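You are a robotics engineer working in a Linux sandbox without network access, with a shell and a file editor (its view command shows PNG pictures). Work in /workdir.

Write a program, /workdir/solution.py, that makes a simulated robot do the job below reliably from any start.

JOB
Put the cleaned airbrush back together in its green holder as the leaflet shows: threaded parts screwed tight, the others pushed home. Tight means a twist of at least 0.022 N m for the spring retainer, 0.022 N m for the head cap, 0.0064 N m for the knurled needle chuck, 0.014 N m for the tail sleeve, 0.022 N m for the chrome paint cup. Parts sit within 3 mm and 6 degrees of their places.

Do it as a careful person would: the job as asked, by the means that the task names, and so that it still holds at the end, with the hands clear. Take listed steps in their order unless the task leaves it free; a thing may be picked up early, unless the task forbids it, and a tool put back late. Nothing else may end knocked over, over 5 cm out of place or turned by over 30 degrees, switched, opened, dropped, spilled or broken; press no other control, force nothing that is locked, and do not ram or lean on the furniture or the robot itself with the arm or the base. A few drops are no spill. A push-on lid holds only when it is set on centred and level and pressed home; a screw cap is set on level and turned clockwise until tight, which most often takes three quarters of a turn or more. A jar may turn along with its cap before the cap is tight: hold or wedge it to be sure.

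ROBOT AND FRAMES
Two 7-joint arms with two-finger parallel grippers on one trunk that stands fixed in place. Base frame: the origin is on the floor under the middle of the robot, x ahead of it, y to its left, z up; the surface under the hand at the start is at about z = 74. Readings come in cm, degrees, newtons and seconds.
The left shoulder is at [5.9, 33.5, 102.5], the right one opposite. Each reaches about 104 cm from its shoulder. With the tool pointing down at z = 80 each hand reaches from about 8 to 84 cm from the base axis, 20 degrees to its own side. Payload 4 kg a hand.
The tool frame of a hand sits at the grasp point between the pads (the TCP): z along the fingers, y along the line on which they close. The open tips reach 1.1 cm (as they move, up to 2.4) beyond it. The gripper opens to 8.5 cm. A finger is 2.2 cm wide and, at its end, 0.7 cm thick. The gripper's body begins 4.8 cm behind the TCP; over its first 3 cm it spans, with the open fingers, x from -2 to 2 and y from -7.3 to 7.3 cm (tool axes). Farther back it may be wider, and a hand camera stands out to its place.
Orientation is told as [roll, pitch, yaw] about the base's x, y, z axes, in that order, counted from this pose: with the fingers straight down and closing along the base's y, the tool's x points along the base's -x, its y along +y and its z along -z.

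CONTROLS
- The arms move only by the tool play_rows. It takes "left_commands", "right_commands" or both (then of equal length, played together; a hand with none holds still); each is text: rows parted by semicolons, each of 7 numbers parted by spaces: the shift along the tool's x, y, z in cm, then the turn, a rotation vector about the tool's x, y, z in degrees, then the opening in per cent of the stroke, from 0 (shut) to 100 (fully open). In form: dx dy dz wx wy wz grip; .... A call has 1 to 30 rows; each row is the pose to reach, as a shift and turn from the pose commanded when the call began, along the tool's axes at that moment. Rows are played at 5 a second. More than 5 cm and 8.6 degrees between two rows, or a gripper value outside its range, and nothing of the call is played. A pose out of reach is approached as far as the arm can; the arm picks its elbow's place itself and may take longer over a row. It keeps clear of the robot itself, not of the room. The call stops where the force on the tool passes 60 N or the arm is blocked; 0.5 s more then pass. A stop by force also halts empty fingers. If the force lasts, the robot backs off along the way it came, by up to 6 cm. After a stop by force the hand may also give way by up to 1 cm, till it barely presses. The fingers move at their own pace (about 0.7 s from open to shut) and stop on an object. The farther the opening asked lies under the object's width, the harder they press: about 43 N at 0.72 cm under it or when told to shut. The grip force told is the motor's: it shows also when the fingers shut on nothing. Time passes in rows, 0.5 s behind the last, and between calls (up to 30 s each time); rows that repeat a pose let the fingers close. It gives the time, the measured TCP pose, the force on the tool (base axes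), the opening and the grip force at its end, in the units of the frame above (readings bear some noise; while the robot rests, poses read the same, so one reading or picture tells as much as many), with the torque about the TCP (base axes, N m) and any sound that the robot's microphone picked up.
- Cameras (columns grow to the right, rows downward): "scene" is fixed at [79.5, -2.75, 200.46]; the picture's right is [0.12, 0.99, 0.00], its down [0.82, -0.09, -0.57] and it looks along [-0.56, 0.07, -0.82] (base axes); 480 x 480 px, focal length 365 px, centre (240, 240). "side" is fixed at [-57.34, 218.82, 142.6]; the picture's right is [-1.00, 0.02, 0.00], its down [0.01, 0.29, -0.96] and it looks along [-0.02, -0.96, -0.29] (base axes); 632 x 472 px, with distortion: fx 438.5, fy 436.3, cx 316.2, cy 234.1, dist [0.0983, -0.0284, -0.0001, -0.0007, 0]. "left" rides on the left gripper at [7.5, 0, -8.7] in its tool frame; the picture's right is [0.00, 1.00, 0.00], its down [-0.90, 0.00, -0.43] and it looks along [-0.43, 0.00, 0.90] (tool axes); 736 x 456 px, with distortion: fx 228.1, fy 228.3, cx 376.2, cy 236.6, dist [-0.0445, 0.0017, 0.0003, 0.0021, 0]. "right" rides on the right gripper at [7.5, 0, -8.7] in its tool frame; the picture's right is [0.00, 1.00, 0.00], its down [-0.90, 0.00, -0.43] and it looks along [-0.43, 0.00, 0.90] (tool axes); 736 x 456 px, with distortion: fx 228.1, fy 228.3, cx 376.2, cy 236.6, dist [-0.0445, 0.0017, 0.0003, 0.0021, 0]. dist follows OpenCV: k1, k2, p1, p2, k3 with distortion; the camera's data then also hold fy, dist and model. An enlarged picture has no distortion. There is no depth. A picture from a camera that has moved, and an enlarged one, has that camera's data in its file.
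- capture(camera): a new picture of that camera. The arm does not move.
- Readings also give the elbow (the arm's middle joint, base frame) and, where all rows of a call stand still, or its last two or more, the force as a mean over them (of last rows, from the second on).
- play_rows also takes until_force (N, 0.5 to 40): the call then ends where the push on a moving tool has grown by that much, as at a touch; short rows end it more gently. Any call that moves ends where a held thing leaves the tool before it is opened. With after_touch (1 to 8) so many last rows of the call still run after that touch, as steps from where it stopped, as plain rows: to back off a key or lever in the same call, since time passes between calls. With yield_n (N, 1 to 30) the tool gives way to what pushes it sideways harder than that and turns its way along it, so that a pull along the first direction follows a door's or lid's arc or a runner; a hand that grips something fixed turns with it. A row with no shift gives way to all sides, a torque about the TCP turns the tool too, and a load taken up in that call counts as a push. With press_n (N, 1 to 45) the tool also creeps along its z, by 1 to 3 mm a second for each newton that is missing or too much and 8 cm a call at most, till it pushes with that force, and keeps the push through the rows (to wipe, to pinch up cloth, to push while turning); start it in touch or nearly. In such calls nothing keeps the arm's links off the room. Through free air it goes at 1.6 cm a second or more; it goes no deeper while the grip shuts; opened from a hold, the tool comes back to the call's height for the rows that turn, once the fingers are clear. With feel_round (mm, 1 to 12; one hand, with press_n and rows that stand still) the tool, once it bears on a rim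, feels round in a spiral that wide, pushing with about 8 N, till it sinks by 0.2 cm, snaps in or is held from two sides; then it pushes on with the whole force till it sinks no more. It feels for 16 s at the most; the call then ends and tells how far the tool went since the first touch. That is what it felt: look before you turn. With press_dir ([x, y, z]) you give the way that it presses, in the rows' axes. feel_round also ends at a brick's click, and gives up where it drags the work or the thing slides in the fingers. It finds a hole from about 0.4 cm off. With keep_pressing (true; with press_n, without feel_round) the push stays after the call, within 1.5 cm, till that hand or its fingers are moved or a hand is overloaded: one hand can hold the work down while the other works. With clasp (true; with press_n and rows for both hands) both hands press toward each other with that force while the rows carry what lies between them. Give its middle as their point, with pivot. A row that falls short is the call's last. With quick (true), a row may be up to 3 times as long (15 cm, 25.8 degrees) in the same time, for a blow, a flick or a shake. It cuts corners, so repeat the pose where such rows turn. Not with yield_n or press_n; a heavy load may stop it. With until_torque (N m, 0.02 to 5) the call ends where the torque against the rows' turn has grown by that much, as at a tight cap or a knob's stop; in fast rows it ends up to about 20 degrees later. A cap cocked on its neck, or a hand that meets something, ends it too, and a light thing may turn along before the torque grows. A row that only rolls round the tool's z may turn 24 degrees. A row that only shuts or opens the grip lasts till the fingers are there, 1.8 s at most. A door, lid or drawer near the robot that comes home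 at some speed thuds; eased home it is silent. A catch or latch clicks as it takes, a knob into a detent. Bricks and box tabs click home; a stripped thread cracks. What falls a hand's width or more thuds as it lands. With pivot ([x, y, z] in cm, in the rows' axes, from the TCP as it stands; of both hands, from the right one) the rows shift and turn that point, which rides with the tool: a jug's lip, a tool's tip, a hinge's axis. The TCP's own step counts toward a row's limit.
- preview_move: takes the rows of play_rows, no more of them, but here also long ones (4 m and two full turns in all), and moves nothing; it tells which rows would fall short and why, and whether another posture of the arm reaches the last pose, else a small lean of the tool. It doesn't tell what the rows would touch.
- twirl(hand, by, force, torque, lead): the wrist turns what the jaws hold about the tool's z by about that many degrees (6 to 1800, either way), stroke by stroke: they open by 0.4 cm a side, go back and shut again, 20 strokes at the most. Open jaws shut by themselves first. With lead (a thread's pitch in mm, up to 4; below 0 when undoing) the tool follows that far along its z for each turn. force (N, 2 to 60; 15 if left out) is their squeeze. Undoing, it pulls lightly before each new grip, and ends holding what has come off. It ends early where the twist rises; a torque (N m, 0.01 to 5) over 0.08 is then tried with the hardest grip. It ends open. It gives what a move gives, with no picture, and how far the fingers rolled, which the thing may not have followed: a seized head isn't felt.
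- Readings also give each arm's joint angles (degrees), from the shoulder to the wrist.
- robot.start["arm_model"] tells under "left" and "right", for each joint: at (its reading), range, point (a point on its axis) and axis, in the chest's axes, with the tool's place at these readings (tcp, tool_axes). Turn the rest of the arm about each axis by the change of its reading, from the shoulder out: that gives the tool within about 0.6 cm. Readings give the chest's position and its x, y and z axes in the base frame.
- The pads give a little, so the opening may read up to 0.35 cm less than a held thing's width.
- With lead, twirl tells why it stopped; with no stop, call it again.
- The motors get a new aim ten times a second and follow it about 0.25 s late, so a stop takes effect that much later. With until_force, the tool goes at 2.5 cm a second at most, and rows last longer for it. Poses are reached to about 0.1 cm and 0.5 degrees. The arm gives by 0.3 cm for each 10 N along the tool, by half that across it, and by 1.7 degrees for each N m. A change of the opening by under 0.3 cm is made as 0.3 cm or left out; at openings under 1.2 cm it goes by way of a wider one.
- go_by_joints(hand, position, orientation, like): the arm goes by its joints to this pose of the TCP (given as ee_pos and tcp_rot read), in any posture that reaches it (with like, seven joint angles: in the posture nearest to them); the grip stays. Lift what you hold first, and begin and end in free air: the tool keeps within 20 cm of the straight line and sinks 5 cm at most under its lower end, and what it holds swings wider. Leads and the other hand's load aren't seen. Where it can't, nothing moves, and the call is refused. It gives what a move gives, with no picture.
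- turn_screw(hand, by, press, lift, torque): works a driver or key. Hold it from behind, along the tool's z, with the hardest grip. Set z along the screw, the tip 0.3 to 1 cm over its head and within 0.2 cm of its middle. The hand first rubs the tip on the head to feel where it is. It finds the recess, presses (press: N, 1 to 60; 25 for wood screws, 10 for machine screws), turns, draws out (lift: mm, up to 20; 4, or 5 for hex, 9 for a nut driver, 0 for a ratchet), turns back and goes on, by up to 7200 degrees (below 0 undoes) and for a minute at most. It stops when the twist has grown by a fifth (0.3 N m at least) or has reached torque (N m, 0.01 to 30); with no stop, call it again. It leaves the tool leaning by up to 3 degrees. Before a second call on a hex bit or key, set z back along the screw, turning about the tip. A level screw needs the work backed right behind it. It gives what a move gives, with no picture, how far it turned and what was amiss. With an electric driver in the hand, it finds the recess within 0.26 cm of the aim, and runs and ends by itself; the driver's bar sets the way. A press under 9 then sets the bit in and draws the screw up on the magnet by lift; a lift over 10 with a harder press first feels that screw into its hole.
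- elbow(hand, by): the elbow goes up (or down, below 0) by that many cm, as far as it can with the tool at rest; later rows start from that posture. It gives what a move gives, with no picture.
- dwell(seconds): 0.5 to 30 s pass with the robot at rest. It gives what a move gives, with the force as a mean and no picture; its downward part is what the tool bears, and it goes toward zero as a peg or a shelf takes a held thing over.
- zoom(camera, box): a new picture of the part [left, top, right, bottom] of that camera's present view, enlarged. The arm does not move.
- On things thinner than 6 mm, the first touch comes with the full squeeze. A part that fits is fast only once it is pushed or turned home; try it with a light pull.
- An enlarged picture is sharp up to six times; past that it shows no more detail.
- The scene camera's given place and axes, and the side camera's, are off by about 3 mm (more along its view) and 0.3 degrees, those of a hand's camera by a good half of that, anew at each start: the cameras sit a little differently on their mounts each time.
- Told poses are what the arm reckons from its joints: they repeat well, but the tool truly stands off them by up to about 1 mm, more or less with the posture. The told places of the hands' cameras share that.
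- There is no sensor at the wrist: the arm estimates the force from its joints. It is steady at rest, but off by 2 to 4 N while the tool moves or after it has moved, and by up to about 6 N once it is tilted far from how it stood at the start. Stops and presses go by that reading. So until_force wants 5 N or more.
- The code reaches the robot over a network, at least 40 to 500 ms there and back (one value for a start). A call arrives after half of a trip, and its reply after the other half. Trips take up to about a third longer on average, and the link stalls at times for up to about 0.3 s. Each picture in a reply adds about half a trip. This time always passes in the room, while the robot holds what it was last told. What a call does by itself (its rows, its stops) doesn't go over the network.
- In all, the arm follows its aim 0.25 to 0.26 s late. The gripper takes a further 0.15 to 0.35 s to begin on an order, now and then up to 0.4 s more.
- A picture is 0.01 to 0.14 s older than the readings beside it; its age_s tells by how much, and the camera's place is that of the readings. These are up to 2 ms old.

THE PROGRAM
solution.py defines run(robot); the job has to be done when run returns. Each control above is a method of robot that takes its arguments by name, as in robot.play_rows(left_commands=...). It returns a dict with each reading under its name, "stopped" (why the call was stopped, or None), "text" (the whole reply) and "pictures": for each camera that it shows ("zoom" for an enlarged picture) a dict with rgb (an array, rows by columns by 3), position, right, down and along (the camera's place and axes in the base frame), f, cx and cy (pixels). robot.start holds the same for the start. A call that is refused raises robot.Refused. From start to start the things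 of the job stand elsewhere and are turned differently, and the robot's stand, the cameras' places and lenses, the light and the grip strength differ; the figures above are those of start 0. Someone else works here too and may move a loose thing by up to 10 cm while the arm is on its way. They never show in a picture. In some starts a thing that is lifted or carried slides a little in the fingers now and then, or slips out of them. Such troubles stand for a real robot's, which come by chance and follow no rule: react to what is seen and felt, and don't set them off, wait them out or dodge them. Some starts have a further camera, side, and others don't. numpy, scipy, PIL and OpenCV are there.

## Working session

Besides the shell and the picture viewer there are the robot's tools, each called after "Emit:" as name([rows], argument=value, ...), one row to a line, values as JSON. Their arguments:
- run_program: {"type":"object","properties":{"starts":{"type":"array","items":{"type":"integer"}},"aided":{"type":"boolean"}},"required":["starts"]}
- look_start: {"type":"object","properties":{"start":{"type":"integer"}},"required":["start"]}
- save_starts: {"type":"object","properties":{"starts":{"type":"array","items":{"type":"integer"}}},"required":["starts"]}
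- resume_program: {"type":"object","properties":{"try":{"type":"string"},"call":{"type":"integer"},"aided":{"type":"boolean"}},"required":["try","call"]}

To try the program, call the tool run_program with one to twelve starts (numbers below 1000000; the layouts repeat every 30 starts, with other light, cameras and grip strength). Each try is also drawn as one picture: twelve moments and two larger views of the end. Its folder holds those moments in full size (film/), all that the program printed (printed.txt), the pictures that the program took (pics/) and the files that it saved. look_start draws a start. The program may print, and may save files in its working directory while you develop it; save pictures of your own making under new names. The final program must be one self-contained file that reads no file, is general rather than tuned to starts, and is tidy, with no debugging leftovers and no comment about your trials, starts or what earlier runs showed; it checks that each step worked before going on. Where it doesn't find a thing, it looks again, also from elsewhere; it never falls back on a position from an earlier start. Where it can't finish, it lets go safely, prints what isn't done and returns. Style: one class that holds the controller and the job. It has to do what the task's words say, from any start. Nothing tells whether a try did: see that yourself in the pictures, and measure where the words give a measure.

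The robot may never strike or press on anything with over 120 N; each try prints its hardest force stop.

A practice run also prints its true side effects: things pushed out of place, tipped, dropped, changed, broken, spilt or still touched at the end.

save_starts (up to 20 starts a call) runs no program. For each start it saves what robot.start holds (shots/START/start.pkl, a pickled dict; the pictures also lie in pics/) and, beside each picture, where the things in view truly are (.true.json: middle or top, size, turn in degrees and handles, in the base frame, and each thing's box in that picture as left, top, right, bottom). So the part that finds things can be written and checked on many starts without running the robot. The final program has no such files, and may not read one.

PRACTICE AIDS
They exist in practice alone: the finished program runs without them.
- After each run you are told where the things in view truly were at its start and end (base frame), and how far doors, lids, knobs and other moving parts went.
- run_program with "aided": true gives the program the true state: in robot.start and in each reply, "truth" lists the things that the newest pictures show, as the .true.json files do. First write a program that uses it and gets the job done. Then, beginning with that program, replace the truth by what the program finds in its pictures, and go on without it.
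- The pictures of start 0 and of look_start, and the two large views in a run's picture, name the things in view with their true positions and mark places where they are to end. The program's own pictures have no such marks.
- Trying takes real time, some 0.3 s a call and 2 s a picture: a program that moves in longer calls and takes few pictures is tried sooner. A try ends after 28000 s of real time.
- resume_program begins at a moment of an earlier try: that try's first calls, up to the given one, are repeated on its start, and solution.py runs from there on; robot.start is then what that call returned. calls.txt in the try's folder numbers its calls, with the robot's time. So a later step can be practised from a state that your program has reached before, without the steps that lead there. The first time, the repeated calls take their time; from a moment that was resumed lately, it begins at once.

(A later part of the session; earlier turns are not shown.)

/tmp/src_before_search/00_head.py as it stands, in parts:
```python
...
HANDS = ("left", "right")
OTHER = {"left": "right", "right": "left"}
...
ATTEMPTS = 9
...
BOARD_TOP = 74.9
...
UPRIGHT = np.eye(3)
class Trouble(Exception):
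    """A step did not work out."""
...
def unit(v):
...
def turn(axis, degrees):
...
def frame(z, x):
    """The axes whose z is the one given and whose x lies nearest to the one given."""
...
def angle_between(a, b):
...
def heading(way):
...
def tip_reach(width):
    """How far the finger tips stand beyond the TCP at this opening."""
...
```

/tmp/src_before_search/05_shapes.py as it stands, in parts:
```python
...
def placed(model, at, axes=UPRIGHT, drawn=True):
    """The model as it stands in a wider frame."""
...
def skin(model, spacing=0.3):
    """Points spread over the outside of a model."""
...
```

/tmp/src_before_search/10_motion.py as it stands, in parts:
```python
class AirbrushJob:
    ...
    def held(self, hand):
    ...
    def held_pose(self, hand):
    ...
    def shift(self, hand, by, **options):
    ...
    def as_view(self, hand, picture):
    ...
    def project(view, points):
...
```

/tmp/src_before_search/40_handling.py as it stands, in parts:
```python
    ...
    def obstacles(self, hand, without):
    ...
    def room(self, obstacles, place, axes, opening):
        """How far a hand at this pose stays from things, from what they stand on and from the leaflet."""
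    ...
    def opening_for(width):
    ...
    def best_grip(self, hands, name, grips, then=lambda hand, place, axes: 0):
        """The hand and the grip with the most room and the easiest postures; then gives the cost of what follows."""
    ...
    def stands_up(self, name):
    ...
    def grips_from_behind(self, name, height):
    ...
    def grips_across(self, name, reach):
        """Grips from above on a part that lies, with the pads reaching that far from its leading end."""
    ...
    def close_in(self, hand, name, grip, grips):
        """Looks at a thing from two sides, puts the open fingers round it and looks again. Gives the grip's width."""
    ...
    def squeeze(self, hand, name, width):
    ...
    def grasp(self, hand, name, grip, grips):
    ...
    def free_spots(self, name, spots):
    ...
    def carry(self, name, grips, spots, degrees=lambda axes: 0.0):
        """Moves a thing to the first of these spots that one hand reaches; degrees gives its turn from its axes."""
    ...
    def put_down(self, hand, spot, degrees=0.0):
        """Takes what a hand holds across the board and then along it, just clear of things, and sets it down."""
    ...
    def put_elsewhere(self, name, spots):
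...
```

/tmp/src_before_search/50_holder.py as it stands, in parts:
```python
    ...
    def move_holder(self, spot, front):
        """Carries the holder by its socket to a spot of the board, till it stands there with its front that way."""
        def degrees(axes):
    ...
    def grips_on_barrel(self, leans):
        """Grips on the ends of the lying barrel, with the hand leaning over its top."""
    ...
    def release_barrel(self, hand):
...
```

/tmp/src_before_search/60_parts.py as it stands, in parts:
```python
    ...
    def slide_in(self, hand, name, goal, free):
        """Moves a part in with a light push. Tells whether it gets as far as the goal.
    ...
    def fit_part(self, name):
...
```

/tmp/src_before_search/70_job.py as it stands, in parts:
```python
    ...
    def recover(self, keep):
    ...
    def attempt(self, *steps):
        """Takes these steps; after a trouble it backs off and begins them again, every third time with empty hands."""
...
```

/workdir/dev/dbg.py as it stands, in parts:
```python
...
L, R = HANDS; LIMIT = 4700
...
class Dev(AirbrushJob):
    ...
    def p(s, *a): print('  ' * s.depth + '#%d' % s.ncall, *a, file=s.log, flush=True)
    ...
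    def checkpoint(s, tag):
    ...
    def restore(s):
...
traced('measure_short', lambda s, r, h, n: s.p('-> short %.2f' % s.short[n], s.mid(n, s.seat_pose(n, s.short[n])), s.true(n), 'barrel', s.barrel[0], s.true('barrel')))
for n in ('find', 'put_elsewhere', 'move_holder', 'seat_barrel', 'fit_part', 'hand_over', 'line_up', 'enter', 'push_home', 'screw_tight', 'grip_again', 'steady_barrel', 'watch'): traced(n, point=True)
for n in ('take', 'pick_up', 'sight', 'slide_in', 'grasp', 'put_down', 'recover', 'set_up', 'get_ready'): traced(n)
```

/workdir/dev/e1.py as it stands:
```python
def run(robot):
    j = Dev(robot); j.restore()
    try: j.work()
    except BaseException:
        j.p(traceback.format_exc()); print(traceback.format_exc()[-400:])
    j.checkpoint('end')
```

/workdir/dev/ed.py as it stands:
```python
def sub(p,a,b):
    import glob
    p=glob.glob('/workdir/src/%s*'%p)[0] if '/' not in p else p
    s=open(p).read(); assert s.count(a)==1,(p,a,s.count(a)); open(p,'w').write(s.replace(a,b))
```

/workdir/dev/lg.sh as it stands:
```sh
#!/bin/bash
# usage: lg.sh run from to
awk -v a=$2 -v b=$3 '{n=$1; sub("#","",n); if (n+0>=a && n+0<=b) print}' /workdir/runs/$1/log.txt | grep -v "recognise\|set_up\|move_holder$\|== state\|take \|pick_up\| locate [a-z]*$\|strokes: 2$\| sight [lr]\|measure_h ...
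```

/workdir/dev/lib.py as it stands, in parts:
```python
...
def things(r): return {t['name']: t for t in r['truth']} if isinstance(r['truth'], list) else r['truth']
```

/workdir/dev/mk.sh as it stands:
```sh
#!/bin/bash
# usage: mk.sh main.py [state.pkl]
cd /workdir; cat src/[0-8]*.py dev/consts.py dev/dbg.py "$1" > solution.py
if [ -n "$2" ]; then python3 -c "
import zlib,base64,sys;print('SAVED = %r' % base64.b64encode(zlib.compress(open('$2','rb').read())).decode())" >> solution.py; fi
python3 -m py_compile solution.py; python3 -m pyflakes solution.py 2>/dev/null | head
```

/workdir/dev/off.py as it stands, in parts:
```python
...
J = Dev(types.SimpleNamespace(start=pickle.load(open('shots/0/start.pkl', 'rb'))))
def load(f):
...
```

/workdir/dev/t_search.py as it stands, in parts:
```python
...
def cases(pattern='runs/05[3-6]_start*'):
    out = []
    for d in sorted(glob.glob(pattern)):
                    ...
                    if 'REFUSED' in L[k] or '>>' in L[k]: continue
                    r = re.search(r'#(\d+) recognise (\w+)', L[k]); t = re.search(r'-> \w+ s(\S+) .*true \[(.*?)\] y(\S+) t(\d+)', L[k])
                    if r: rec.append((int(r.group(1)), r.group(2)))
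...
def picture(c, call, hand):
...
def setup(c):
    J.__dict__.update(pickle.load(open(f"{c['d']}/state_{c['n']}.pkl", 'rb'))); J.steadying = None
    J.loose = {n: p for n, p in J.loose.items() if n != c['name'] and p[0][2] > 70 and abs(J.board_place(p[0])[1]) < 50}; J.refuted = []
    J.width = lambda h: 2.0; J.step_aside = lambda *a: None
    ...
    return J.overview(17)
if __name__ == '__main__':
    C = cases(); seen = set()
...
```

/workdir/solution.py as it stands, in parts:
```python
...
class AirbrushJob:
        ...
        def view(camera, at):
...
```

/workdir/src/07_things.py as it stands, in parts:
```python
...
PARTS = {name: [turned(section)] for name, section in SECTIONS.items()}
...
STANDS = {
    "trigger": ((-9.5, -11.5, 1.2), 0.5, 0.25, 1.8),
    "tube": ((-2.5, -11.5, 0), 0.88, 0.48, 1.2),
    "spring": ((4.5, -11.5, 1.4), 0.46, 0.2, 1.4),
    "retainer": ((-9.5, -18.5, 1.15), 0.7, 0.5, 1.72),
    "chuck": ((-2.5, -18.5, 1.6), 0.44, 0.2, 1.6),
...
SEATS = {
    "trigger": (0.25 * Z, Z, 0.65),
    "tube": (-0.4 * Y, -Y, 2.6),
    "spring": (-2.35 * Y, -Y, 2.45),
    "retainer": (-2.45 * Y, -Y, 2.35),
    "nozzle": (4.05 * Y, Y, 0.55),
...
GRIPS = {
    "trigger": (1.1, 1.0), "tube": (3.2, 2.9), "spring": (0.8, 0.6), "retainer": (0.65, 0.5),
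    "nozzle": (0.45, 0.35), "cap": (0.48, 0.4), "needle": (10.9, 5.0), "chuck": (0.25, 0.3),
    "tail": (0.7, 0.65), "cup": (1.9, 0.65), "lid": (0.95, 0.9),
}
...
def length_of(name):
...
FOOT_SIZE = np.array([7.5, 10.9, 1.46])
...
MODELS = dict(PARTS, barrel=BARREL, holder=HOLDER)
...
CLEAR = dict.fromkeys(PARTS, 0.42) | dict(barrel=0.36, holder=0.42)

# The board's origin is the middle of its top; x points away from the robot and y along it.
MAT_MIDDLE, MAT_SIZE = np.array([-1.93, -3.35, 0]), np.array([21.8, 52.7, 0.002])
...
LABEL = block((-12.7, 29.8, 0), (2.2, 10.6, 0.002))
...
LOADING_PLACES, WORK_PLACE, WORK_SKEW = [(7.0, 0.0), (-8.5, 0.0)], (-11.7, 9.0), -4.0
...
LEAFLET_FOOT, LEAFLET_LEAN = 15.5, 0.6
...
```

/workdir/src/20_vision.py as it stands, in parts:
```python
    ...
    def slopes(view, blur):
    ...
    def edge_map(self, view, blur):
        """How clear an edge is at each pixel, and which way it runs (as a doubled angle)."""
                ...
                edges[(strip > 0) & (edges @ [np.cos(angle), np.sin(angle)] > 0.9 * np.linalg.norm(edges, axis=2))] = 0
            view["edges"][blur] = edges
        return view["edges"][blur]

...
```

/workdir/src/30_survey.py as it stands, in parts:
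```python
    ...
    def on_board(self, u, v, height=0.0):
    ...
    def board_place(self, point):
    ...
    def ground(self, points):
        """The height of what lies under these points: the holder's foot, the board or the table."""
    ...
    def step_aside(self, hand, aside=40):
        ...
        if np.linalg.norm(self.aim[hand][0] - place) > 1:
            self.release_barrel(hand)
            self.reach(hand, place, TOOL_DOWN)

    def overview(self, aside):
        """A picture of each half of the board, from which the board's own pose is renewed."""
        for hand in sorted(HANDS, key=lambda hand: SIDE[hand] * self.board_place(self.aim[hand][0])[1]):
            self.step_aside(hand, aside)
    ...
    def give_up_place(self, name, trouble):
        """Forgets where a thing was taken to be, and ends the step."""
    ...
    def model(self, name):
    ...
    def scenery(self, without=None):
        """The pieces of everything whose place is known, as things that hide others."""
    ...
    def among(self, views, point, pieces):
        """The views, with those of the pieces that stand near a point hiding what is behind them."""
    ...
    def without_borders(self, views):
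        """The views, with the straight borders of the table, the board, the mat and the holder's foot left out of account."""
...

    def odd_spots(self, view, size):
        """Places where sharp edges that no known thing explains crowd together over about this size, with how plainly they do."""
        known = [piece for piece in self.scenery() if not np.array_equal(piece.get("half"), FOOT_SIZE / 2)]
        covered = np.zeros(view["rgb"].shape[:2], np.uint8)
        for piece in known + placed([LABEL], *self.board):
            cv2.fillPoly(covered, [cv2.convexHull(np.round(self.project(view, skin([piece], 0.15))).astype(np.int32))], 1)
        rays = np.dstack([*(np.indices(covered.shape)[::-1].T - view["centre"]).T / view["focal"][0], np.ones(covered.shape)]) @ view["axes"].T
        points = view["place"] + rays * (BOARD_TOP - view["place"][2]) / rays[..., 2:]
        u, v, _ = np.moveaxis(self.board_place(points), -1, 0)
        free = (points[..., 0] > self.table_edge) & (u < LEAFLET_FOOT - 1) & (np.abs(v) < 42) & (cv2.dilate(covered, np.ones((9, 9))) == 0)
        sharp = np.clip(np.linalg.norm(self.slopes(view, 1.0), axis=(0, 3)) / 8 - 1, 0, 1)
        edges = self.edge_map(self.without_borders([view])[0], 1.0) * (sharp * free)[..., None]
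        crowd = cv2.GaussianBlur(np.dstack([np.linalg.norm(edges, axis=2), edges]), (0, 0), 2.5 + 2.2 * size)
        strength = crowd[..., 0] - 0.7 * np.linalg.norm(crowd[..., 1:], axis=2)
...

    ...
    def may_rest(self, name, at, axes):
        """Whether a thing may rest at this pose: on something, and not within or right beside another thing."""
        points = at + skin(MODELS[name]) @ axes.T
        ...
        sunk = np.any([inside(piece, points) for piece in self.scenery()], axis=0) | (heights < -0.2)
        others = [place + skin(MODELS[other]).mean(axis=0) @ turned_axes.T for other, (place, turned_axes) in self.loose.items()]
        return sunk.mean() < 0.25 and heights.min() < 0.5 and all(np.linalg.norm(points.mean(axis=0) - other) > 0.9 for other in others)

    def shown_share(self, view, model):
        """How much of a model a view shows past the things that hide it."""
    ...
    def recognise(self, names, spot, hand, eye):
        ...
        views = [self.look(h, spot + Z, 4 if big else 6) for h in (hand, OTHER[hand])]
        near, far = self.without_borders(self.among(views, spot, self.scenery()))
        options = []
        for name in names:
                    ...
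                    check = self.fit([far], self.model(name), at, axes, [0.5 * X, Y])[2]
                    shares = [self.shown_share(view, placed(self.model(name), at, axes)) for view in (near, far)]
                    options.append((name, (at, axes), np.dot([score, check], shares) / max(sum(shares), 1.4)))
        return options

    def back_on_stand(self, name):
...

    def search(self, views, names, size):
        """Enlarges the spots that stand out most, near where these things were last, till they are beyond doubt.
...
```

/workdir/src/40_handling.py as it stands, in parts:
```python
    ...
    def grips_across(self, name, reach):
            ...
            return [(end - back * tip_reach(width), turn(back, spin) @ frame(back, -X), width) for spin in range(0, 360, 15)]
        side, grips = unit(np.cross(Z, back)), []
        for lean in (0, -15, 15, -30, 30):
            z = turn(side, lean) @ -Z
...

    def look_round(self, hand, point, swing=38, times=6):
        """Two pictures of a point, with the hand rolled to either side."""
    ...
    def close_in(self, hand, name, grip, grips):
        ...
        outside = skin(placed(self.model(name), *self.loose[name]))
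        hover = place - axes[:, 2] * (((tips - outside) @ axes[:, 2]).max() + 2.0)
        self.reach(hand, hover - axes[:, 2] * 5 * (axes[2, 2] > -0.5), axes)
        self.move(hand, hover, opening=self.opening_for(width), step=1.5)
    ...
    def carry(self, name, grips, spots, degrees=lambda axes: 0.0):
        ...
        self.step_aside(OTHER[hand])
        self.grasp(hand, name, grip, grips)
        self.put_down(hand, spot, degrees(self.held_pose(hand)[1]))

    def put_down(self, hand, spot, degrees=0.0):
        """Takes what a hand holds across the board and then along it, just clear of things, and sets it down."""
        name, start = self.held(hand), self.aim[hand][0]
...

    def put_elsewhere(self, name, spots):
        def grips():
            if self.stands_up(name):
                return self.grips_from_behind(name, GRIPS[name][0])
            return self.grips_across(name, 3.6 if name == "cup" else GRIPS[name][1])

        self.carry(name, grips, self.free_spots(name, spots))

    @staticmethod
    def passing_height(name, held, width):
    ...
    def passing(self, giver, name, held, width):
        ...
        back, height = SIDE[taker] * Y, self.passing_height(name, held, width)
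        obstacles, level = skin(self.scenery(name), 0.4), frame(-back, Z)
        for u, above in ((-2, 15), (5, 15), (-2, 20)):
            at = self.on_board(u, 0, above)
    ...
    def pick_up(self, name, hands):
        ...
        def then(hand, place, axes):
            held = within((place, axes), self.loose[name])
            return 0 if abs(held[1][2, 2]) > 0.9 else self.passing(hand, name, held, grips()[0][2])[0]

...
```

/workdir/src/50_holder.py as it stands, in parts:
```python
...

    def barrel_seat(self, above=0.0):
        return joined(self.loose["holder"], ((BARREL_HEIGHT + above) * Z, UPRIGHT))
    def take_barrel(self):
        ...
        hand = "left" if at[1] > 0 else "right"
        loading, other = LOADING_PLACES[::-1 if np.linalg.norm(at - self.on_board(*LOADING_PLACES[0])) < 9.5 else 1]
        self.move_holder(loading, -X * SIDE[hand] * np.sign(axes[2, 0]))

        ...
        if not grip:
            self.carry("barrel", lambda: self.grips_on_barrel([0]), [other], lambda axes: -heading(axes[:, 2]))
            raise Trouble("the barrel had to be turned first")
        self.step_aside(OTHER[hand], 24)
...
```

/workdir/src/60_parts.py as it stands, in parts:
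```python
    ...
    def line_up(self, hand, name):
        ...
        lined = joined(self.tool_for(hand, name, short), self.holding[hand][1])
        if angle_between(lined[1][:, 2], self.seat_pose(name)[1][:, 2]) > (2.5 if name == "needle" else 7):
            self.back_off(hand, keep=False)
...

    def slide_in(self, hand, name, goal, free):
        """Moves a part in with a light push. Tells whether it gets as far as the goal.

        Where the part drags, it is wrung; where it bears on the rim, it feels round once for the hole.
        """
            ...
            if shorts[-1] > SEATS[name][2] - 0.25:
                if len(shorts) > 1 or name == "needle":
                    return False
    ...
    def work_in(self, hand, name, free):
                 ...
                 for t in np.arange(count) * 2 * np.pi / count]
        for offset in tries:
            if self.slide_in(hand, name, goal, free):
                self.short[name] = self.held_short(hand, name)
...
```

View /workdir/v/a.png

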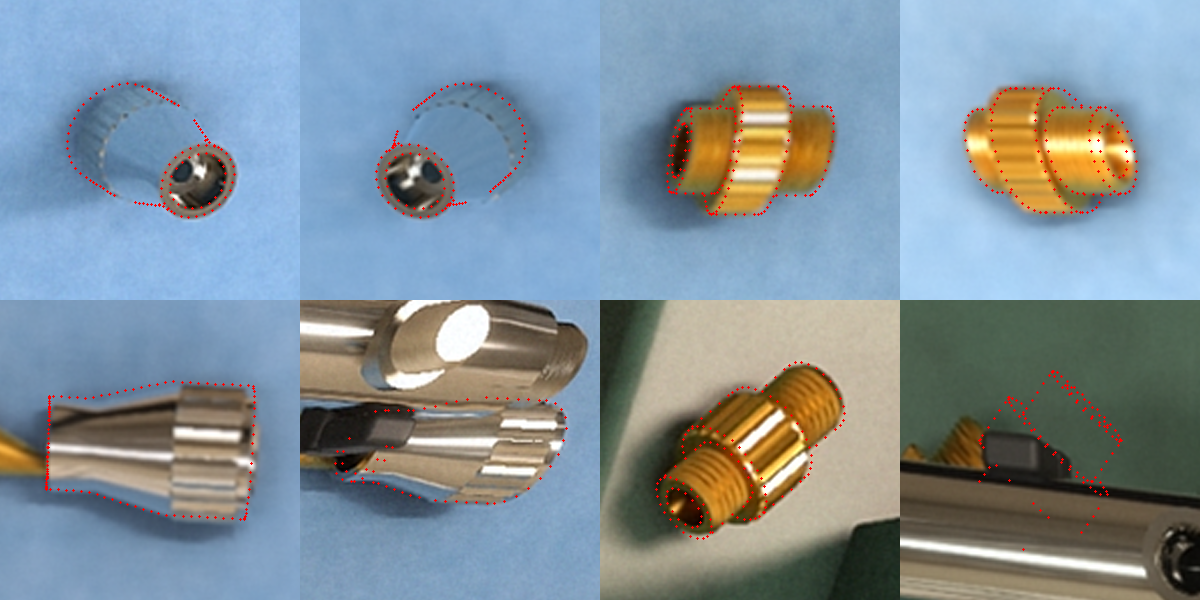

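```bash
cd /workdir; cat > /tmp/ed6.py <<'EOF'
exec(open('dev/ed.py').read())
old = open('src/30_survey.py').read()
a = old.index('    def search(self')
new = '''    def search(self, views, names, size, likeliest):
        """Enlarges the spots that stand out most, near where these things were last, till they are beyond doubt.

        Notes the likeliest pose of each. A place where a thing was looked for in vain counts for less.
        """
        def note(options):
            for name, pose, score in sorted(options, key=lambda option: -option[2])[:1]:
                middle = skin(placed(MODELS[name], *pose)).mean(axis=0)
                score *= 0.8 ** sum(other == name and np.linalg.norm(middle - place) < 3 for other, place in self.refuted)
                if score > likeliest[name][0]:
                    likeliest[name] = score, pose
                if score > CLEAR[name] + 0.12:
                    self.loose[name] = pose

        def promise(spot):
            away = min(np.linalg.norm((spot[1] - self.last_seen.get(name, spot[1]))[:2]) for name in wanted)
            return spot[0] / (1 + away ** 2 / 200)

        for name in names:
            if name in STANDS and np.linalg.norm((self.board_place(self.last_seen[name]) - STANDS[name][0])[:2]) < 5:
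                note([self.back_on_stand(name)])
        tried = []
        while (wanted := [name for name in names if name not in self.loose]) and len(tried) < 7:
            spots = [(*spot, view["hand"], view["place"]) for view in views for spot in self.odd_spots(view, size)
                     if all(np.linalg.norm(spot[1] - other) > 1.5 for other in tried)]
            if not spots:
                break
            _, spot, hand, eye = max(spots, key=promise)
            tried.append(spot)
            note(self.recognise(wanted, spot, hand, eye))

    def find(self, *names):
        """Looks all over the board for things whose place isn't known, from elsewhere too if need be."""
        likeliest = {name: (0, None) for name in names}
        for aside, margin in ((17, 0.03), (25, 0.0), (9, -0.1)):
            views = self.overview(aside)
            for kind, size in SEARCH_ORDER:
                wanted = [name for name in kind if name in names and name not in self.loose]
                self.search(views, wanted, size, likeliest)
                self.loose.update({name: likeliest[name][1] for name in wanted if likeliest[name][0] > CLEAR[name] + margin})
            if all(name in self.loose for name in names):
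                return
        raise Trouble("not to be found: " + ", ".join(name for name in names if name not in self.loose))
'''
open('src/30_survey.py', 'w').write(old[:a] + new)
sub('30_', '''                    shares = [self.shown_share(view, placed(self.model(name), at, axes)) for view in (near, far)]
                    options.append((name, (at, axes), np.dot([score, check], shares) / max(sum(shares), 1.4)))
''', '''                    shares = np.array([self.shown_share(view, placed(self.model(name), at, axes)) for view in (near, far)]) * [2, 1]
                    options.append((name, (at, axes), shares @ [score, check] / max(shares.sum(), 2.2)))
''')
sub('07_', '''# The board's origin is''', '''# Lost things are looked for in this order, each kind at its own size.
SEARCH_ORDER = [(["holder"], 11), (["barrel"], 4), (["cup", "lid", "tail", "tube"], 3.5), (["needle"], 4),
                (["trigger", "spring", "retainer", "nozzle", "cap", "chuck"], 1.2)]

# The board's origin is''')

# grips that will do for moving a thing
sub('40_', '''    def look_round(self''', '''    def grips_on_middle(self, name):
        """Grips that will do for moving a part: across it or end to end, leaning far enough to reach under things."""
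        at, axes = self.loose[name]
        points, grips = at + skin(MODELS[name], 0.1) @ axes.T, []
        middle = (points.min(axis=0) + points.max(axis=0)) / 2
        if abs(axes[2, 2]) > 0.95:
            ways = [turn(Z, spin) @ X for spin in range(0, 180, 15)]
        else:
            ways = frame(Z, axes[:, 2]).T[int(length_of(name) > 3):2]
        for way in ways:
            for lean in (0, -25, 25, -45, 45, -55, 55):
                z, width = turn(way, lean) @ -Z, np.ptp(points @ way)
                x = np.cross(way, z)
                tip = np.r_[middle[:2], self.ground(middle) + 0.05] + 1.1 * x * np.sign(np.round(x[2], 3))
                grips += [(tip - z * tip_reach(width), frame(z, sign * x), width) for sign in (1, -1)]
        return grips

    def look_round(self''')
sub('40_', '''        hover = place - axes[:, 2] * (((tips - outside) @ axes[:, 2]).max() + 2.0)
''', '''        obstacles, above = self.obstacles(hand, name), ((tips - outside) @ axes[:, 2]).max() + 2.0
        for more in range(6):
            hover = place - axes[:, 2] * (above + more)
            if min(self.room(obstacles, hover, axes @ turn(Z, roll), self.opening_for(width)) for roll in (-38, 38)) > 0.2:
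                break
''')
sub('40_', '''        self.release_barrel(hand)
        self.squeeze(hand, name, self.close_in(hand, name, grip, grips))
        at, axes''', '''        self.release_barrel(hand)
        try:
            self.squeeze(hand, name, self.close_in(hand, name, grip, grips))
        except Missed as missed:
            self.give_up_place(name, str(missed))
        at, axes''')
sub('40_', '''    def put_elsewhere(self, name, spots):
        def grips():
            if self.stands_up(name):
                return self.grips_from_behind(name, GRIPS[name][0])
            return self.grips_across(name, 3.6 if name == "cup" else GRIPS[name][1])

        self.carry(name, grips, self.free_spots(name, spots))
''', '''    def put_elsewhere(self, name, spots):
        def grips():
            if self.stands_up(name):
                return self.grips_from_behind(name, GRIPS[name][0])
            return self.grips_across(name, 3.6 if name == "cup" else GRIPS[name][1])

        hemmed_in = not self.best_grip(HANDS, name, grips())[0]
        self.carry(name, (lambda: self.grips_on_middle(name)) if hemmed_in else grips, self.free_spots(name, spots))
''')
sub('40_', '''        self.grasp(hand, name, grip, grips)
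        self.put_down(hand, spot, degrees(self.held_pose(hand)[1]))
''', '''        self.grasp(hand, name, grip, grips)
        if grip[1][2, 2] > -0.95:
            self.shift(hand, -6 * grip[1][:, 2], step=0.4)
        self.put_down(hand, spot, degrees(self.held_pose(hand)[1]))
''')
sub('50_', '''    def barrel_seat(self''', '''    def turn_barrel(self):
        """Lays the barrel along the board, away from the holder."""
        def grips():
            at, axes = self.loose["barrel"]
            rear = at - 1.8 * axes[:, 1] + (tip_reach(1.3) - 0.55) * Z
            return [(rear, frame(-Z, sign * axes[:, 1]), 1.3) for sign in (1, -1)] + self.grips_on_barrel([0])

        spots = sorted(LOADING_PLACES, key=lambda spot: -np.linalg.norm(self.on_board(*spot) - self.loose["holder"][0]))
        self.carry("barrel", grips, spots[:1], lambda axes: -heading(axes[:, 2]))

    def barrel_seat(self''')
sub('50_', '''        loading, other = LOADING_PLACES[::-1 if np.linalg.norm(at - self.on_board(*LOADING_PLACES[0])) < 9.5 else 1]
''', '''        loading = LOADING_PLACES[int(np.linalg.norm(at - self.on_board(*LOADING_PLACES[0])) < 9.5)]
''')
sub('50_', '''            self.carry("barrel", lambda: self.grips_on_barrel([0]), [other], lambda axes: -heading(axes[:, 2]))
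''', '''            self.turn_barrel()
''')
EOF
python3 /tmp/ed6.py; dev/mk.sh dev/e1.py; grep -h "recognise\|-> barrel" runs/056_start{0,1,3,4,5,7,10,12,13,16,18}/log.txt | grep -- "-> barrel" | awk '{print $4,$5,$6,$7,$8,$9}' | tr '\n' ';' | cut -c1-700; echo; dev/lg.sh 056_start4 300 520 | grep -n "lid\|TROUBLE" | cut -c1-170 | head -24
```

```text
s0.57 [33.14 -6.42 75.55] t90.0 h89.8;s0.20 [40.31 16.05 75.55] t90.0 h303.1;s0.17 [26.74 17.36 75.55] t90.0 h255.7;s0.56 [31.35 3.83 75.55] t90.0 h88.5;s0.56 [33.21 8.5 75.55] t90.0 h89.7;s0.25 [30.43 18.46 75.55] t90.0 h86.5;s0.00 [26.97 10.26 74.65] t90.0 h88.0;s0.56 [33.36 -6.43 75.55] t90.0 h90.3;s0.60 [43.43 -6.11 75.55] t90.0 h90.3;s0.23 [ 55.98 -17.11 75.55] t90.0;s0.55 [ 33.24 -11.43 75.55] t90.0;s0.27 [39.37 25.15 75.55] t90.0 h86.9;s0.19 [25.22 9.92 74.65] t90.0 h268.2;s0.56 [33.15 -1.44 75.55] t90.0 h89.9;s0.19 [39.36 5.63 75.55] t90.0 h274.6;s0.54 [43.47 -6.77 75.55] t90.0 h90.9;s0.26 [28.32 17.26 75.55] t90.0 h273.8;s0.19 [46.71 22.34 75.55] t90.0 h273.3;s0.57 [32.61 4.23 75.55

8:#316 fit_part lid
9:#317 grasp left lid
16:#338 grasp right lid
24:#358 fit_part lid
26:#363 grasp right lid
34:#382 fit_part lid
37:#387 TROUBLE the lid has left the fingers ['reach', 'move', 'play', 'check_hold']
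```

```bash
cd /workdir; awk '{n=$1; sub("#","",n); if (n+0>=316 && n+0<=390) print}' runs/056_start4/log.txt | grep -v "== state\|set_up\|move_holder\| locate [a-z]*$\|squeeze [lr]\|take \|pick_up" | sed 's/^ *//' | cut -c1-165 | head -40; grep -h "lid" runs/056_start4/log.txt | head -3 | cut -c1-140
```

```text
#316 fit_part lid
#317 grasp left lid
#328 fit37 locate s0.66 by [-0.39 -0.    0.2 ] [ 1.5 -1.9 -3.1] 1.9s
#328 -> [50.41 25.72 76.14] t128.4 h146.0 true [50.6, 25.6, 75.9] y68 t129
#332 fit38 locate s0.57 by [ 0.01  0.03 -0.  ] [0. 0. 0.] 0.2s
#332 -> [50.41 25.74 76.13] t128.4 h146.0 true [50.6, 25.6, 75.9] y68 t129
#334 -> l [50.96, 25.35, 77.85] F [ 0.3 -0.3  1.2] w 2.77 43 [0.0, -15.0, -33.9] [ 22.  38.  25. 119. 116. -25.  89.]
#335 hand_over left
#338 grasp right lid
#348 fit39 locate s0.63 by [ 0.09 -0.62 -0.13] [ 1. -0. -1.] 1.7s
#348 -> [47.2  -7.91 89.73] t91.0 h269.1 true [47.1, -7.5, 89.7] y180 t90
#352 fit40 locate s0.83 by [-0.  0. -0.] [0. 0. 0.] 0.2s
#352 -> [47.2  -7.91 89.73] t91.0 h269.1 true [47.1, -7.5, 89.7] y180 t90
#355 TROUBLE the fingers meet 0.00 cm on the lid, not 1.20 ['squeeze']
#355  l [47.23, -5.71, 90.8] F [-0.1  0.5 -1.1] w 2.77 44 [7.1, 23.2, 92.8] [ 41.  38.  18.  86. 139. -59. -97.]
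#355  r [47.16, -10.8, 89.65] F [ 3.5 -1.2  0.7] w 2.29 0 [175.6, 88.9, 84.6] [-23.  67. -15. 108. 107. -80.  -9.]
#355 recover
#358 fit_part lid
#358 hand_over left
#363 grasp right lid
#372 fit41 locate s0.58 by [ 0.08 -0.62 -0.14] [ 1.2  0.1 -0.8] 1.8s
#372 -> [47.18 -7.92 89.75] t91.2 h269.2 true [47.1, -7.5, 89.7] y180 t90
#376 fit42 locate s0.82 by [-0.   -0.    0.01] [0. 0. 0.] 0.2s
#376 -> [47.18 -7.92 89.76] t91.2 h269.2 true [47.1, -7.5, 89.7] y180 t90
#379 TROUBLE the fingers meet 0.00 cm on the lid, not 1.20 ['squeeze']
#379  l [47.19, -5.71, 90.82] F [ 0.4 -0.8 -1.9] w 2.77 44 [7.1, 23.2, 92.8] [ 42.  38.  18.  86. 139. -59. -97.]
#379  r [47.16, -10.8, 89.68] F [ 2.7 -2.4  0.7] w 2.29 0 [-165.6, 88.9, 103.6] [-23.  67. -15. 108. 108. -80. -10.]
#379 recover
#382 fit_part lid
#382 hand_over left
#387 >> heard: thud | stopped in row 1 (left hand): the held thing left the tool; the commanded pose is now the measured one
#387 TROUBLE the lid has left the fingers ['reach', 'move', 'play', 'check_hold']
#387  l [47.18, -5.67, 93.49] F [ 0.6 -0.3 -0.6] w 0.0 34 [7.1, 23.1, 92.9] [  42.   36.   18.   84.  141.  -62. -100.]
#387  r [42.42, -46.42, 105.94] F [-0.2  1.3  0. ] w 2.29 0 [0.0, -0.1, 0.1] [ 35.  22.  79.  93. 158. -83.  46.]
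#387 recover
#389 recover False
  #24 find cup lid barrel holder
      #40 -> lid s0.73 [24.94  7.93 75.04] t124.8 h150.4 true [25.0, 8.0, 75.0] y67 t128
  #68 put_elsewhere lid
```

```bash
cd /workdir; cat > /tmp/ed7.py <<'EOF'
exec(open('dev/ed.py').read())
sub('40_', '''        side, grips = unit(np.cross(Z, back)), []
''', '''        side = unit(np.cross(Z, back))
        grips = [(end - back * tip_reach(width), frame(back, sign * Z), width) for sign in (1, -1) if back[2] < -0.5]
''')
sub('40_', '''        obstacles, level = skin(self.scenery(name), 0.4), frame(-back, Z)
''', '''        if height > length_of(name) - 0.45:
            return np.inf, None
        obstacles, level = skin(self.scenery(name), 0.4), frame(-back, Z)
''')
sub('40_', '''            return 0 if abs(held[1][2, 2]) > 0.9 else''', '''            return 0 if held[1][2, 2] < -0.9 else''')
sub('60_', '''> (2.5 if name == "needle" else 7):''', '''> 7:''')
sub('60_', '''    def slide_in(self, hand, name, goal, free):''', '''    def slide_in(self, hand, name, goal, free, feel):''')
sub('60_', '''where it bears on the rim, it feels round once for the hole.''', '''where it bears on the rim, it may feel round once for the hole.''')
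sub('60_', '''                if len(shorts) > 1 or name == "needle":''', '''                if len(shorts) > 1 or not feel:''')
sub('60_', '''        for offset in tries:
            if self.slide_in(hand, name, goal, free):''', '''        for count, offset in enumerate(tries):
            if self.slide_in(hand, name, goal, free, feel=name != "needle" and count % 7 == 0):''')
EOF
python3 /tmp/ed7.py; git diff --stat 2>/dev/null | tail -1
cat > dev/e4.py <<'EOF'
LIMIT = 8400; ATTEMPTS = 4
def run(robot):
    j = Dev(robot); j.restore()
    try:
        if not j.board: j.attempt(j.get_ready)
        j.attempt(j.set_up)
        for name in SEATS:
            if name in j.done: continue
            try: j.attempt(j.set_up, lambda: j.fit_part(name)); j.done.append(name)
            except Trouble:
                j.p('GAVE UP', name)
                if name not in j.short: j.loose[name] = j.on_board(10, 70), UPRIGHT
        j.recover(False)
    except BaseException as e:
        j.p(repr(e) if isinstance(e, SystemError) else traceback.format_exc()); print(repr(e)[:80])
    print('not done', [n for n in SEATS if n not in j.done]); j.checkpoint('end')
EOF
dev/mk.sh dev/e4.py; cat dev/t_feas.py | cut -c1-200 | head -30
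```

```text
exec(open('/workdir/dev/off.py').read())
import collections
rng = np.random.default_rng(int(sys.argv[2]) if len(sys.argv) > 2 else 0)
def state(run, n):
    J.__dict__.update(pickle.load(open(f'runs/{run}/state_{n}.pkl','rb')))
    J.pose = lambda h: J.aim[h]
state('054_start3', 339); J.steadying = None; J.loose.pop('cup'); J.loose.pop('lid')
B0 = J.board; L0 = dict(J.loose)
for name in sys.argv[1].split(','):
  for tilt in RESTING_TILTS[name]:
    res = collections.Counter(); t0 = time.time(); H = []
    for k in range(8):
        d = np.array([rng.uniform(-2, 15), rng.uniform(-19, 0), 0]); J.board = B0[0] + d, B0[1]; J.loose = {n: (p + d, a) for n, (p, a) in L0.items() if n != name}
        spot = [(5, 27), (2, 0), (-4, 0), (9, 32), (8, -4), (0, 31), (6, -31), (2, 10)][k]
        axes = turn(Z, rng.uniform(0, 360)) @ turn(Y, tilt); J.loose[name] = J.moved_to(name, (0, axes), spot)
        out = SEATS[name][1]; hands = HANDS if out[2] else ["left" if out[1] > 0 else "right"]
        class Got(Exception): pass
        def got(hand, name_, grip, grips): raise Got(hand, grip)
        J.grasp = got; J.make_way = J.step_aside = lambda *a: None; J.p = lambda *a: None; J.checkpoint = lambda *a: None; J.say = lambda *a: None
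        moved = []; pe = AirbrushJob.put_elsewhere
        J.put_elsewhere = lambda n, s: (moved.append(1), pe(J, n, s))
        try: AirbrushJob.pick_up(J, name, hands)
        except Got as g:
            res['moved' if moved else 'ok'] += 1; hand, grip = g.args
            if not moved and not J.stands_up(name):
                held = within(grip[:2], J.loose[name]); H.append('%.2f%s' % (J.passing_height(name, held, grip[2]), '+-'[int(held[1][0, 2] < 0)]))
        except Trouble as t: res[str(t)] += 1
    print(name, tilt, dict(res), H, '%.1fs' % ((time.time() - t0) / 8), flush=True)
```

```bash
cd /workdir; export OMP_NUM_THREADS=1 OPENBLAS_NUM_THREADS=1
sed -e 's/spot = \[(5, 27).*/spot = [(-12, 2.4), (-13.4, 5.2), (-10, 5), (-11.3, 13), (-9, 9), (-10.6, 16.2), (-6.5, 6), (-14.5, 8)][k]/' -e 's/J.loose\[name\] = J.moved_to(name, (0, axes), spot)/a, x = J.moved_to(name, (0, axes), spot); J.loose[name] = a + (J.ground(J.on_board(*spot)) - BOARD_TOP) * Z, x/' -e "s/res\['moved' if moved else 'ok'\] += 1/res['moved' if moved else 'ok'] += 1; H.append('mo'[not moved])/" -e "s/res\[str(t)\] += 1/res[str(t)[:7]] += 1; H.append('X')/" -e "s/if not moved and not J.stands_up(name):/if False:/" dev/t_feas.py > dev/t_feas2.py
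(timeout 400 python3 dev/t_feas.py lid,cup,spring,trigger,chuck 2>&1 | cut -c1-150 > /tmp/o0.txt & timeout 400 python3 dev/t_feas2.py retainer,nozzle,tube 2>&1 | cut -c1-170 > /tmp/o1.txt; wait); cat /tmp/o0.txt /tmp/o1.txt | tr -d "'"
```

```text
lid 0 {ok: 8} [] 0.5s
lid 18 {ok: 8} [] 0.5s
lid 40 {ok: 4, moved: 4} [] 0.8s
lid 65 {ok: 7, moved: 1} [1.19-, 1.19-, 1.19-, 1.19-, 1.19-, 1.19-, 1.19-] 0.5s
lid 90 {ok: 7, moved: 1} [1.00-, 1.00+, 1.00+, 1.00-, 1.00-, 1.00-, 1.28-] 1.3s
lid 128 {ok: 8} [1.13-, 1.13+, 1.13-, 1.13+, 1.13+, 1.13+, 1.13-, 1.00+] 0.9s
lid 155 {ok: 8} [1.00+, 1.00-, 1.00+, 1.00-, 1.00+, 1.00-, 1.00-, 1.00-] 11.1s
lid 180 {ok: 8} [1.00+, 1.00+, 1.00+, 1.00+, 1.00+, 1.00+, 1.00-, 1.00+] 10.6s
cup 0 {ok: 8} [] 0.5s
cup 69 {ok: 8} [1.90-, 1.90-, 1.90-, 1.90-, 1.90-, 1.90-, 1.90-, 1.90-] 0.6s
cup 94 {ok: 8} [1.90-, 1.90-, 1.90-, 1.90+, 1.90+, 1.90-, 1.90-, 1.90+] 1.6s
cup 180 {ok: 8} [1.90+, 1.90+, 1.90+, 1.90+, 1.90+, 1.90+, 1.90+, 1.90-] 12.3s
spring 0 {moved: 3, ok: 5} [] 0.6s
spring 90 {ok: 6, moved: 1, no hand can move the spring: 1} [0.80+, 0.80+, 0.80-, 0.80-, 0.80+, 0.80+] 0.4s
spring 180 {ok: 7, moved: 1} [0.80+, 0.80+, 0.80+, 0.80-, 0.80+, 0.80+, 0.80-] 5.3s
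trigger 76 {ok: 8} [1.38-, 1.38-, 1.38-, 1.38-, 1.38-, 1.38-, 1.38-, 1.38-] 0.3s
retainer 0 {no hand: 1, ok: 4, moved: 3} [X, o, o, m, m, m, o, o] 1.5s
retainer 90 {no hand: 6, moved: 1, ok: 1} [X, m, X, X, X, X, o, X] 1.0s
retainer 180 {no hand: 1, ok: 4, moved: 3} [X, o, o, m, m, m, o, o] 2.1s
nozzle 0 {no hand: 1, ok: 4, moved: 3} [X, o, o, m, m, m, o, o] 1.5s
nozzle 76 {no hand: 5, moved: 3} [X, m, X, m, X, m, X, X] 1.0s
nozzle 104 {no hand: 3, moved: 3, ok: 2} [X, m, X, m, m, o, o, X] 0.9s
tube 0 {ok: 7, moved: 1} [o, o, o, m, o, o, o, o] 0.4s
tube 93 {no hand: 3, moved: 5} [X, m, m, m, X, m, X, m] 0.6s
```

```bash
cd /workdir; cat > /tmp/ed8.py <<'EOF'
exec(open('dev/ed.py').read())
sub('40_', '''        hemmed_in = not self.best_grip(HANDS, name, grips())[0]
        self.carry(name, (lambda: self.grips_on_middle(name)) if hemmed_in else grips, self.free_spots(name, spots))
''', '''        def any_grips():
            return self.grips_on_middle(name)

        def usable():
            return next((kind for kind in (grips, any_grips) if self.best_grip(HANDS, name, kind())[0]), None)

        at, (holder, axes) = self.loose[name][0], self.loose["holder"]
        if not usable() and 0 < np.max(np.abs((at - holder) @ axes)[:2] - FOOT_SIZE[:2] / 2) < 5 and "cup" not in self.short:
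            self.move_holder(self.loading_place(holder), axes[:, 1])
        self.carry(name, usable() or grips, self.free_spots(name, spots))
''')
sub('50_', '''    def turn_barrel(self):''', '''    def loading_place(self, away_from):
        return max(LOADING_PLACES, key=lambda spot: np.linalg.norm(self.on_board(*spot) - away_from))

    def turn_barrel(self):''')
sub('50_', '''        spots = sorted(LOADING_PLACES, key=lambda spot: -np.linalg.norm(self.on_board(*spot) - self.loose["holder"][0]))
        self.carry("barrel", grips, spots[:1], lambda axes: -heading(axes[:, 2]))
''', '''        self.carry("barrel", grips, [self.loading_place(self.loose["holder"][0])], lambda axes: -heading(axes[:, 2]))
''')
EOF
python3 /tmp/ed8.py; dev/mk.sh dev/e4.py
cat > /tmp/s8.py <<'EOF'
exec(open('/workdir/dev/t_search.py').read().split("if __name__")[0])
c = pickle.load(open('/tmp/first.pkl', 'rb'))[0]; J.__dict__.update(c['state']); J.width = lambda h: 2.0; J.step_aside = lambda *a: None; J.checkpoint = lambda *a: None; J.p = print; J.log = sys.stdout
pics = {h: [] for h in HANDS}; L = open(c['d'] + '/log.txt').read()
for m in re.finditer(r'#(\d+) recognise (\w+)', L[:L.index('seat_barrel')]):
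    n, h = int(m.group(1)), m.group(2); pics[h].append(J.as_view(h, picture(c, n + 1, h))); pics[OTHER[h]].append(J.as_view(OTHER[h], picture(c, n + 2, OTHER[h])))
V = dict(zip(HANDS, c['views']))
J.look = lambda h, p, t=6: V[h] if t == 2 else min(pics[h], key=lambda v: np.linalg.norm(J.project(v, p) - [368, 228]) / v['focal'][0])
J.last_seen = {n: p[0] for n, p in J.loose.items()}; J.last_seen['chuck'] = J.loose.pop('chuck')[0]; J.loose.pop('needle')
t = time.time()
try: J.find('cup', 'lid', 'barrel', 'holder')
except Trouble as e: print(e)
print(time.time() - t, {k: (round(v[0], 2), v[1]) for k, v in c['T'].items()})
EOF
python3 /tmp/s8.py 2>&1 | grep -v recognise | cut -c1-260 | head -30
```

```text
find cup lid barrel holder
-> none at [ 33.38 -12.21  74.9 ] 
-> holder s0.69 [ 43.05 -11.54  78.54] t0.0 h90.2 
-> barrel s0.54 [ 33.55 -11.67  75.55] t90.0 h90.5 
-> lid s0.81 [44.    7.71 75.8 ] t163.8 h50.7 
-> cup s0.51 [ 52.41 -13.15  76.6 ] t5.8 h178.6 
-> cup s0.34 [ 32.38 -11.37  76.32] t106.1 h8.2 
-> none at [ 39.9  -17.26  74.9 ] 
-> none at [ 47.02 -16.66  74.9 ] 
-> none at [ 41.42 -40.21  74.9 ] 
-> none at [ 22.5  -23.52  74.9 ] 
20.35902166366577 {'holder': (0.69, array([ 43.04, -11.54,  78.54])), 'barrel': (0.55, array([ 33.24, -11.43,  75.55])), 'lid': (0.85, array([ 53.51, -14.45,  75.8 ])), 'cup': (0.78, array([41.27,  6.89, 76.02]))}
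```

```bash
cd /workdir; cat > /tmp/ed9.py <<'EOF'
exec(open('dev/ed.py').read())
sub('30_', '''    def odd_spots(self, view, size):
        """Places where sharp edges that no known thing explains crowd together over about this size, with how plainly they do."""
        known = [piece for piece in self.scenery() if not np.array_equal(piece.get("half"), FOOT_SIZE / 2)]
        covered = np.zeros(view["rgb"].shape[:2], np.uint8)
        for piece in known + placed([LABEL], *self.board):
            cv2.fillPoly(covered, [cv2.convexHull(np.round(self.project(view, skin([piece], 0.15))).astype(np.int32))], 1)
        rays = np.dstack([*(np.indices(covered.shape)[::-1].T - view["centre"]).T / view["focal"][0], np.ones(covered.shape)]) @ view["axes"].T
        points = view["place"] + rays * (BOARD_TOP - view["place"][2]) / rays[..., 2:]
        u, v, _ = np.moveaxis(self.board_place(points), -1, 0)
        free = (points[..., 0] > self.table_edge) & (u < LEAFLET_FOOT - 1) & (np.abs(v) < 42) & (cv2.dilate(covered, np.ones((9, 9))) == 0)
        sharp = np.clip(np.linalg.norm(self.slopes(view, 1.0), axis=(0, 3)) / 8 - 1, 0, 1)
        edges = self.edge_map(self.without_borders([view])[0], 1.0) * (sharp * free)[..., None]
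''', '''    def unexplained(self, view):
        """The view, with all that known things show in it left out of account. Things may lie on the holder's foot."""
        covered = np.zeros(view["rgb"].shape[:2], np.uint8)
        for piece in self.scenery() + placed([LABEL], *self.board):
            if not np.array_equal(piece.get("half"), FOOT_SIZE / 2):
                cv2.fillPoly(covered, [cv2.convexHull(np.round(self.project(view, skin([piece], 0.15))).astype(np.int32))], 1)
        return dict(self.without_borders([view])[0], covered=cv2.dilate(covered, np.ones((9, 9))) > 0)

    def odd_spots(self, view, size):
        """Places where sharp edges that no known thing explains crowd together over about this size, with how plainly they do."""
        rows, columns = np.indices(view["rgb"].shape[:2])
        rays = np.dstack([(np.dstack([columns, rows]) - view["centre"]) / view["focal"], np.ones(rows.shape)]) @ view["axes"].T
        points = view["place"] + rays * (BOARD_TOP - view["place"][2]) / rays[..., 2:]
        u, v, _ = np.moveaxis(self.board_place(points), -1, 0)
        about = (points[..., 0] > self.table_edge) & (u < LEAFLET_FOOT - 1) & (np.abs(v) < 42)
        sharp = np.clip(np.linalg.norm(self.slopes(view, 1.0), axis=(0, 3)) / 8 - 1, 0, 1)
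        edges = self.edge_map(self.unexplained(view), 1.0) * (sharp * about)[..., None]
''')
sub('30_', '''        near, far = self.without_borders(self.among(views, spot, self.scenery()))
''', '''        near, far = map(self.unexplained, self.among(views, spot, self.scenery()))
''')
sub('20_', '''            view["edges"][blur] = edges
''', '''            if "covered" in view:
                edges[view["covered"]] = 0
            view["edges"][blur] = edges
''')
sub('30_', '''        """Whether a thing may rest at this pose: on something, and not within or right beside another thing."""''', '''        """Whether a thing may rest at this pose: on something, and not within another thing."""''')
sub('30_', '''        others = [place + skin(MODELS[other]).mean(axis=0) @ turned_axes.T for other, (place, turned_axes) in self.loose.items()]
        return sunk.mean() < 0.25 and heights.min() < 0.5 and all(np.linalg.norm(points.mean(axis=0) - other) > 0.9 for other in others)
''', '''        return sunk.mean() < 0.25 and heights.min() < 0.5
''')
EOF
python3 /tmp/ed9.py
python3 - <<'EOF'
s = open('/tmp/s8.py').read()
head, body = s.split("c = pickle.load(open('/tmp/first.pkl', 'rb'))[0]; ")
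body = body.replace("J.p = print", "out = []; J.p = lambda *a: out.append(a)").replace("J.last_seen['chuck'] = J.loose.pop('chuck')[0]; J.loose.pop('needle')", "J.refuted = []")
body = body[:body.index("print(time.time() - t")] + """def d(n):
    if n not in J.loose or n not in c['T']: return n + ' ?'
    a, x = J.loose[n]; o = skin(MODELS[n]); m = a + x @ (o.min(0) + o.max(0)) / 2; T = c['T'][n]
    sc = max(float(l[2][1:]) for l in out if len(l) > 2 and l[1] == n and l[0] == '->')
    return '%s %.2f/%.2f d%.1f a%.0f' % (n[:3], sc, T[0], np.linalg.norm(m - T[1]), angle_between(x[:, 2], turn(Z, T[3]) @ turn(Y, T[2]) @ Z) if n in PARTS else (heading(x[:, 1]) - T[3] + 180) % 360 - 180)
print(c['d'][5:], *[d(n) for n in ('holder', 'barrel', 'cup', 'lid')], sum(l[0] == 'recognise' for l in out), '%.0fs' % (time.time() - t), sep=' | ', flush=True)
"""
open('/tmp/s8.py', 'w').write(head + "for c in pickle.load(open('/tmp/first.pkl', 'rb'))[int(sys.argv[1]):int(sys.argv[2]):2]:\n" + ''.join('    ' + l + '\n' for l in body.split('\n')))
EOF
export OMP_NUM_THREADS=1 OPENBLAS_NUM_THREADS=1; (timeout 550 python3 /tmp/s8.py 0 23 > /tmp/o0.txt 2>&1 &  timeout 550 python3 /tmp/s8.py 1 23 > /tmp/o1.txt 2>&1; wait); cat /tmp/o0.txt /tmp/o1.txt | cut -c1-170
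```

```text
Traceback (most recent call last):
  File "/tmp/s8.py", line 18, in <module>
    print(c['d'][5:], *[d(n) for n in ('holder', 'barrel', 'cup', 'lid')], sum(l[0] == 'recognise' for l in out), '%.0fs' % (time.time() - t), sep=' | ', flush=True)
                        ~^^^
  File "/tmp/s8.py", line 16, in d
    sc = max(float(l[2][1:]) for l in out if len(l) > 2 and l[1] == n and l[0] == '->')
  File "/tmp/s8.py", line 16, in <genexpr>
    sc = max(float(l[2][1:]) for l in out if len(l) > 2 and l[1] == n and l[0] == '->')
                                                            ^^^^^^^^^
ValueError: The truth value of an array with more than one element is ambiguous. Use a.any() or a.all()
Traceback (most recent call last):
  File "/tmp/s8.py", line 18, in <module>
    print(c['d'][5:], *[d(n) for n in ('holder', 'barrel', 'cup', 'lid')], sum(l[0] == 'recognise' for l in out), '%.0fs' % (time.time() - t), sep=' | ', flush=True)
                        ~^^^
  File "/tmp/s8.py", line 16, in d
    sc = max(float(l[2][1:]) for l in out if len(l) > 2 and l[1] == n and l[0] == '->')
  File "/tmp/s8.py", line 16, in <genexpr>
    sc = max(float(l[2][1:]) for l in out if len(l) > 2 and l[1] == n and l[0] == '->')
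                                                            ^^^^^^^^^
ValueError: The truth value of an array with more than one element is ambiguous. Use a.any() or a.all()
```

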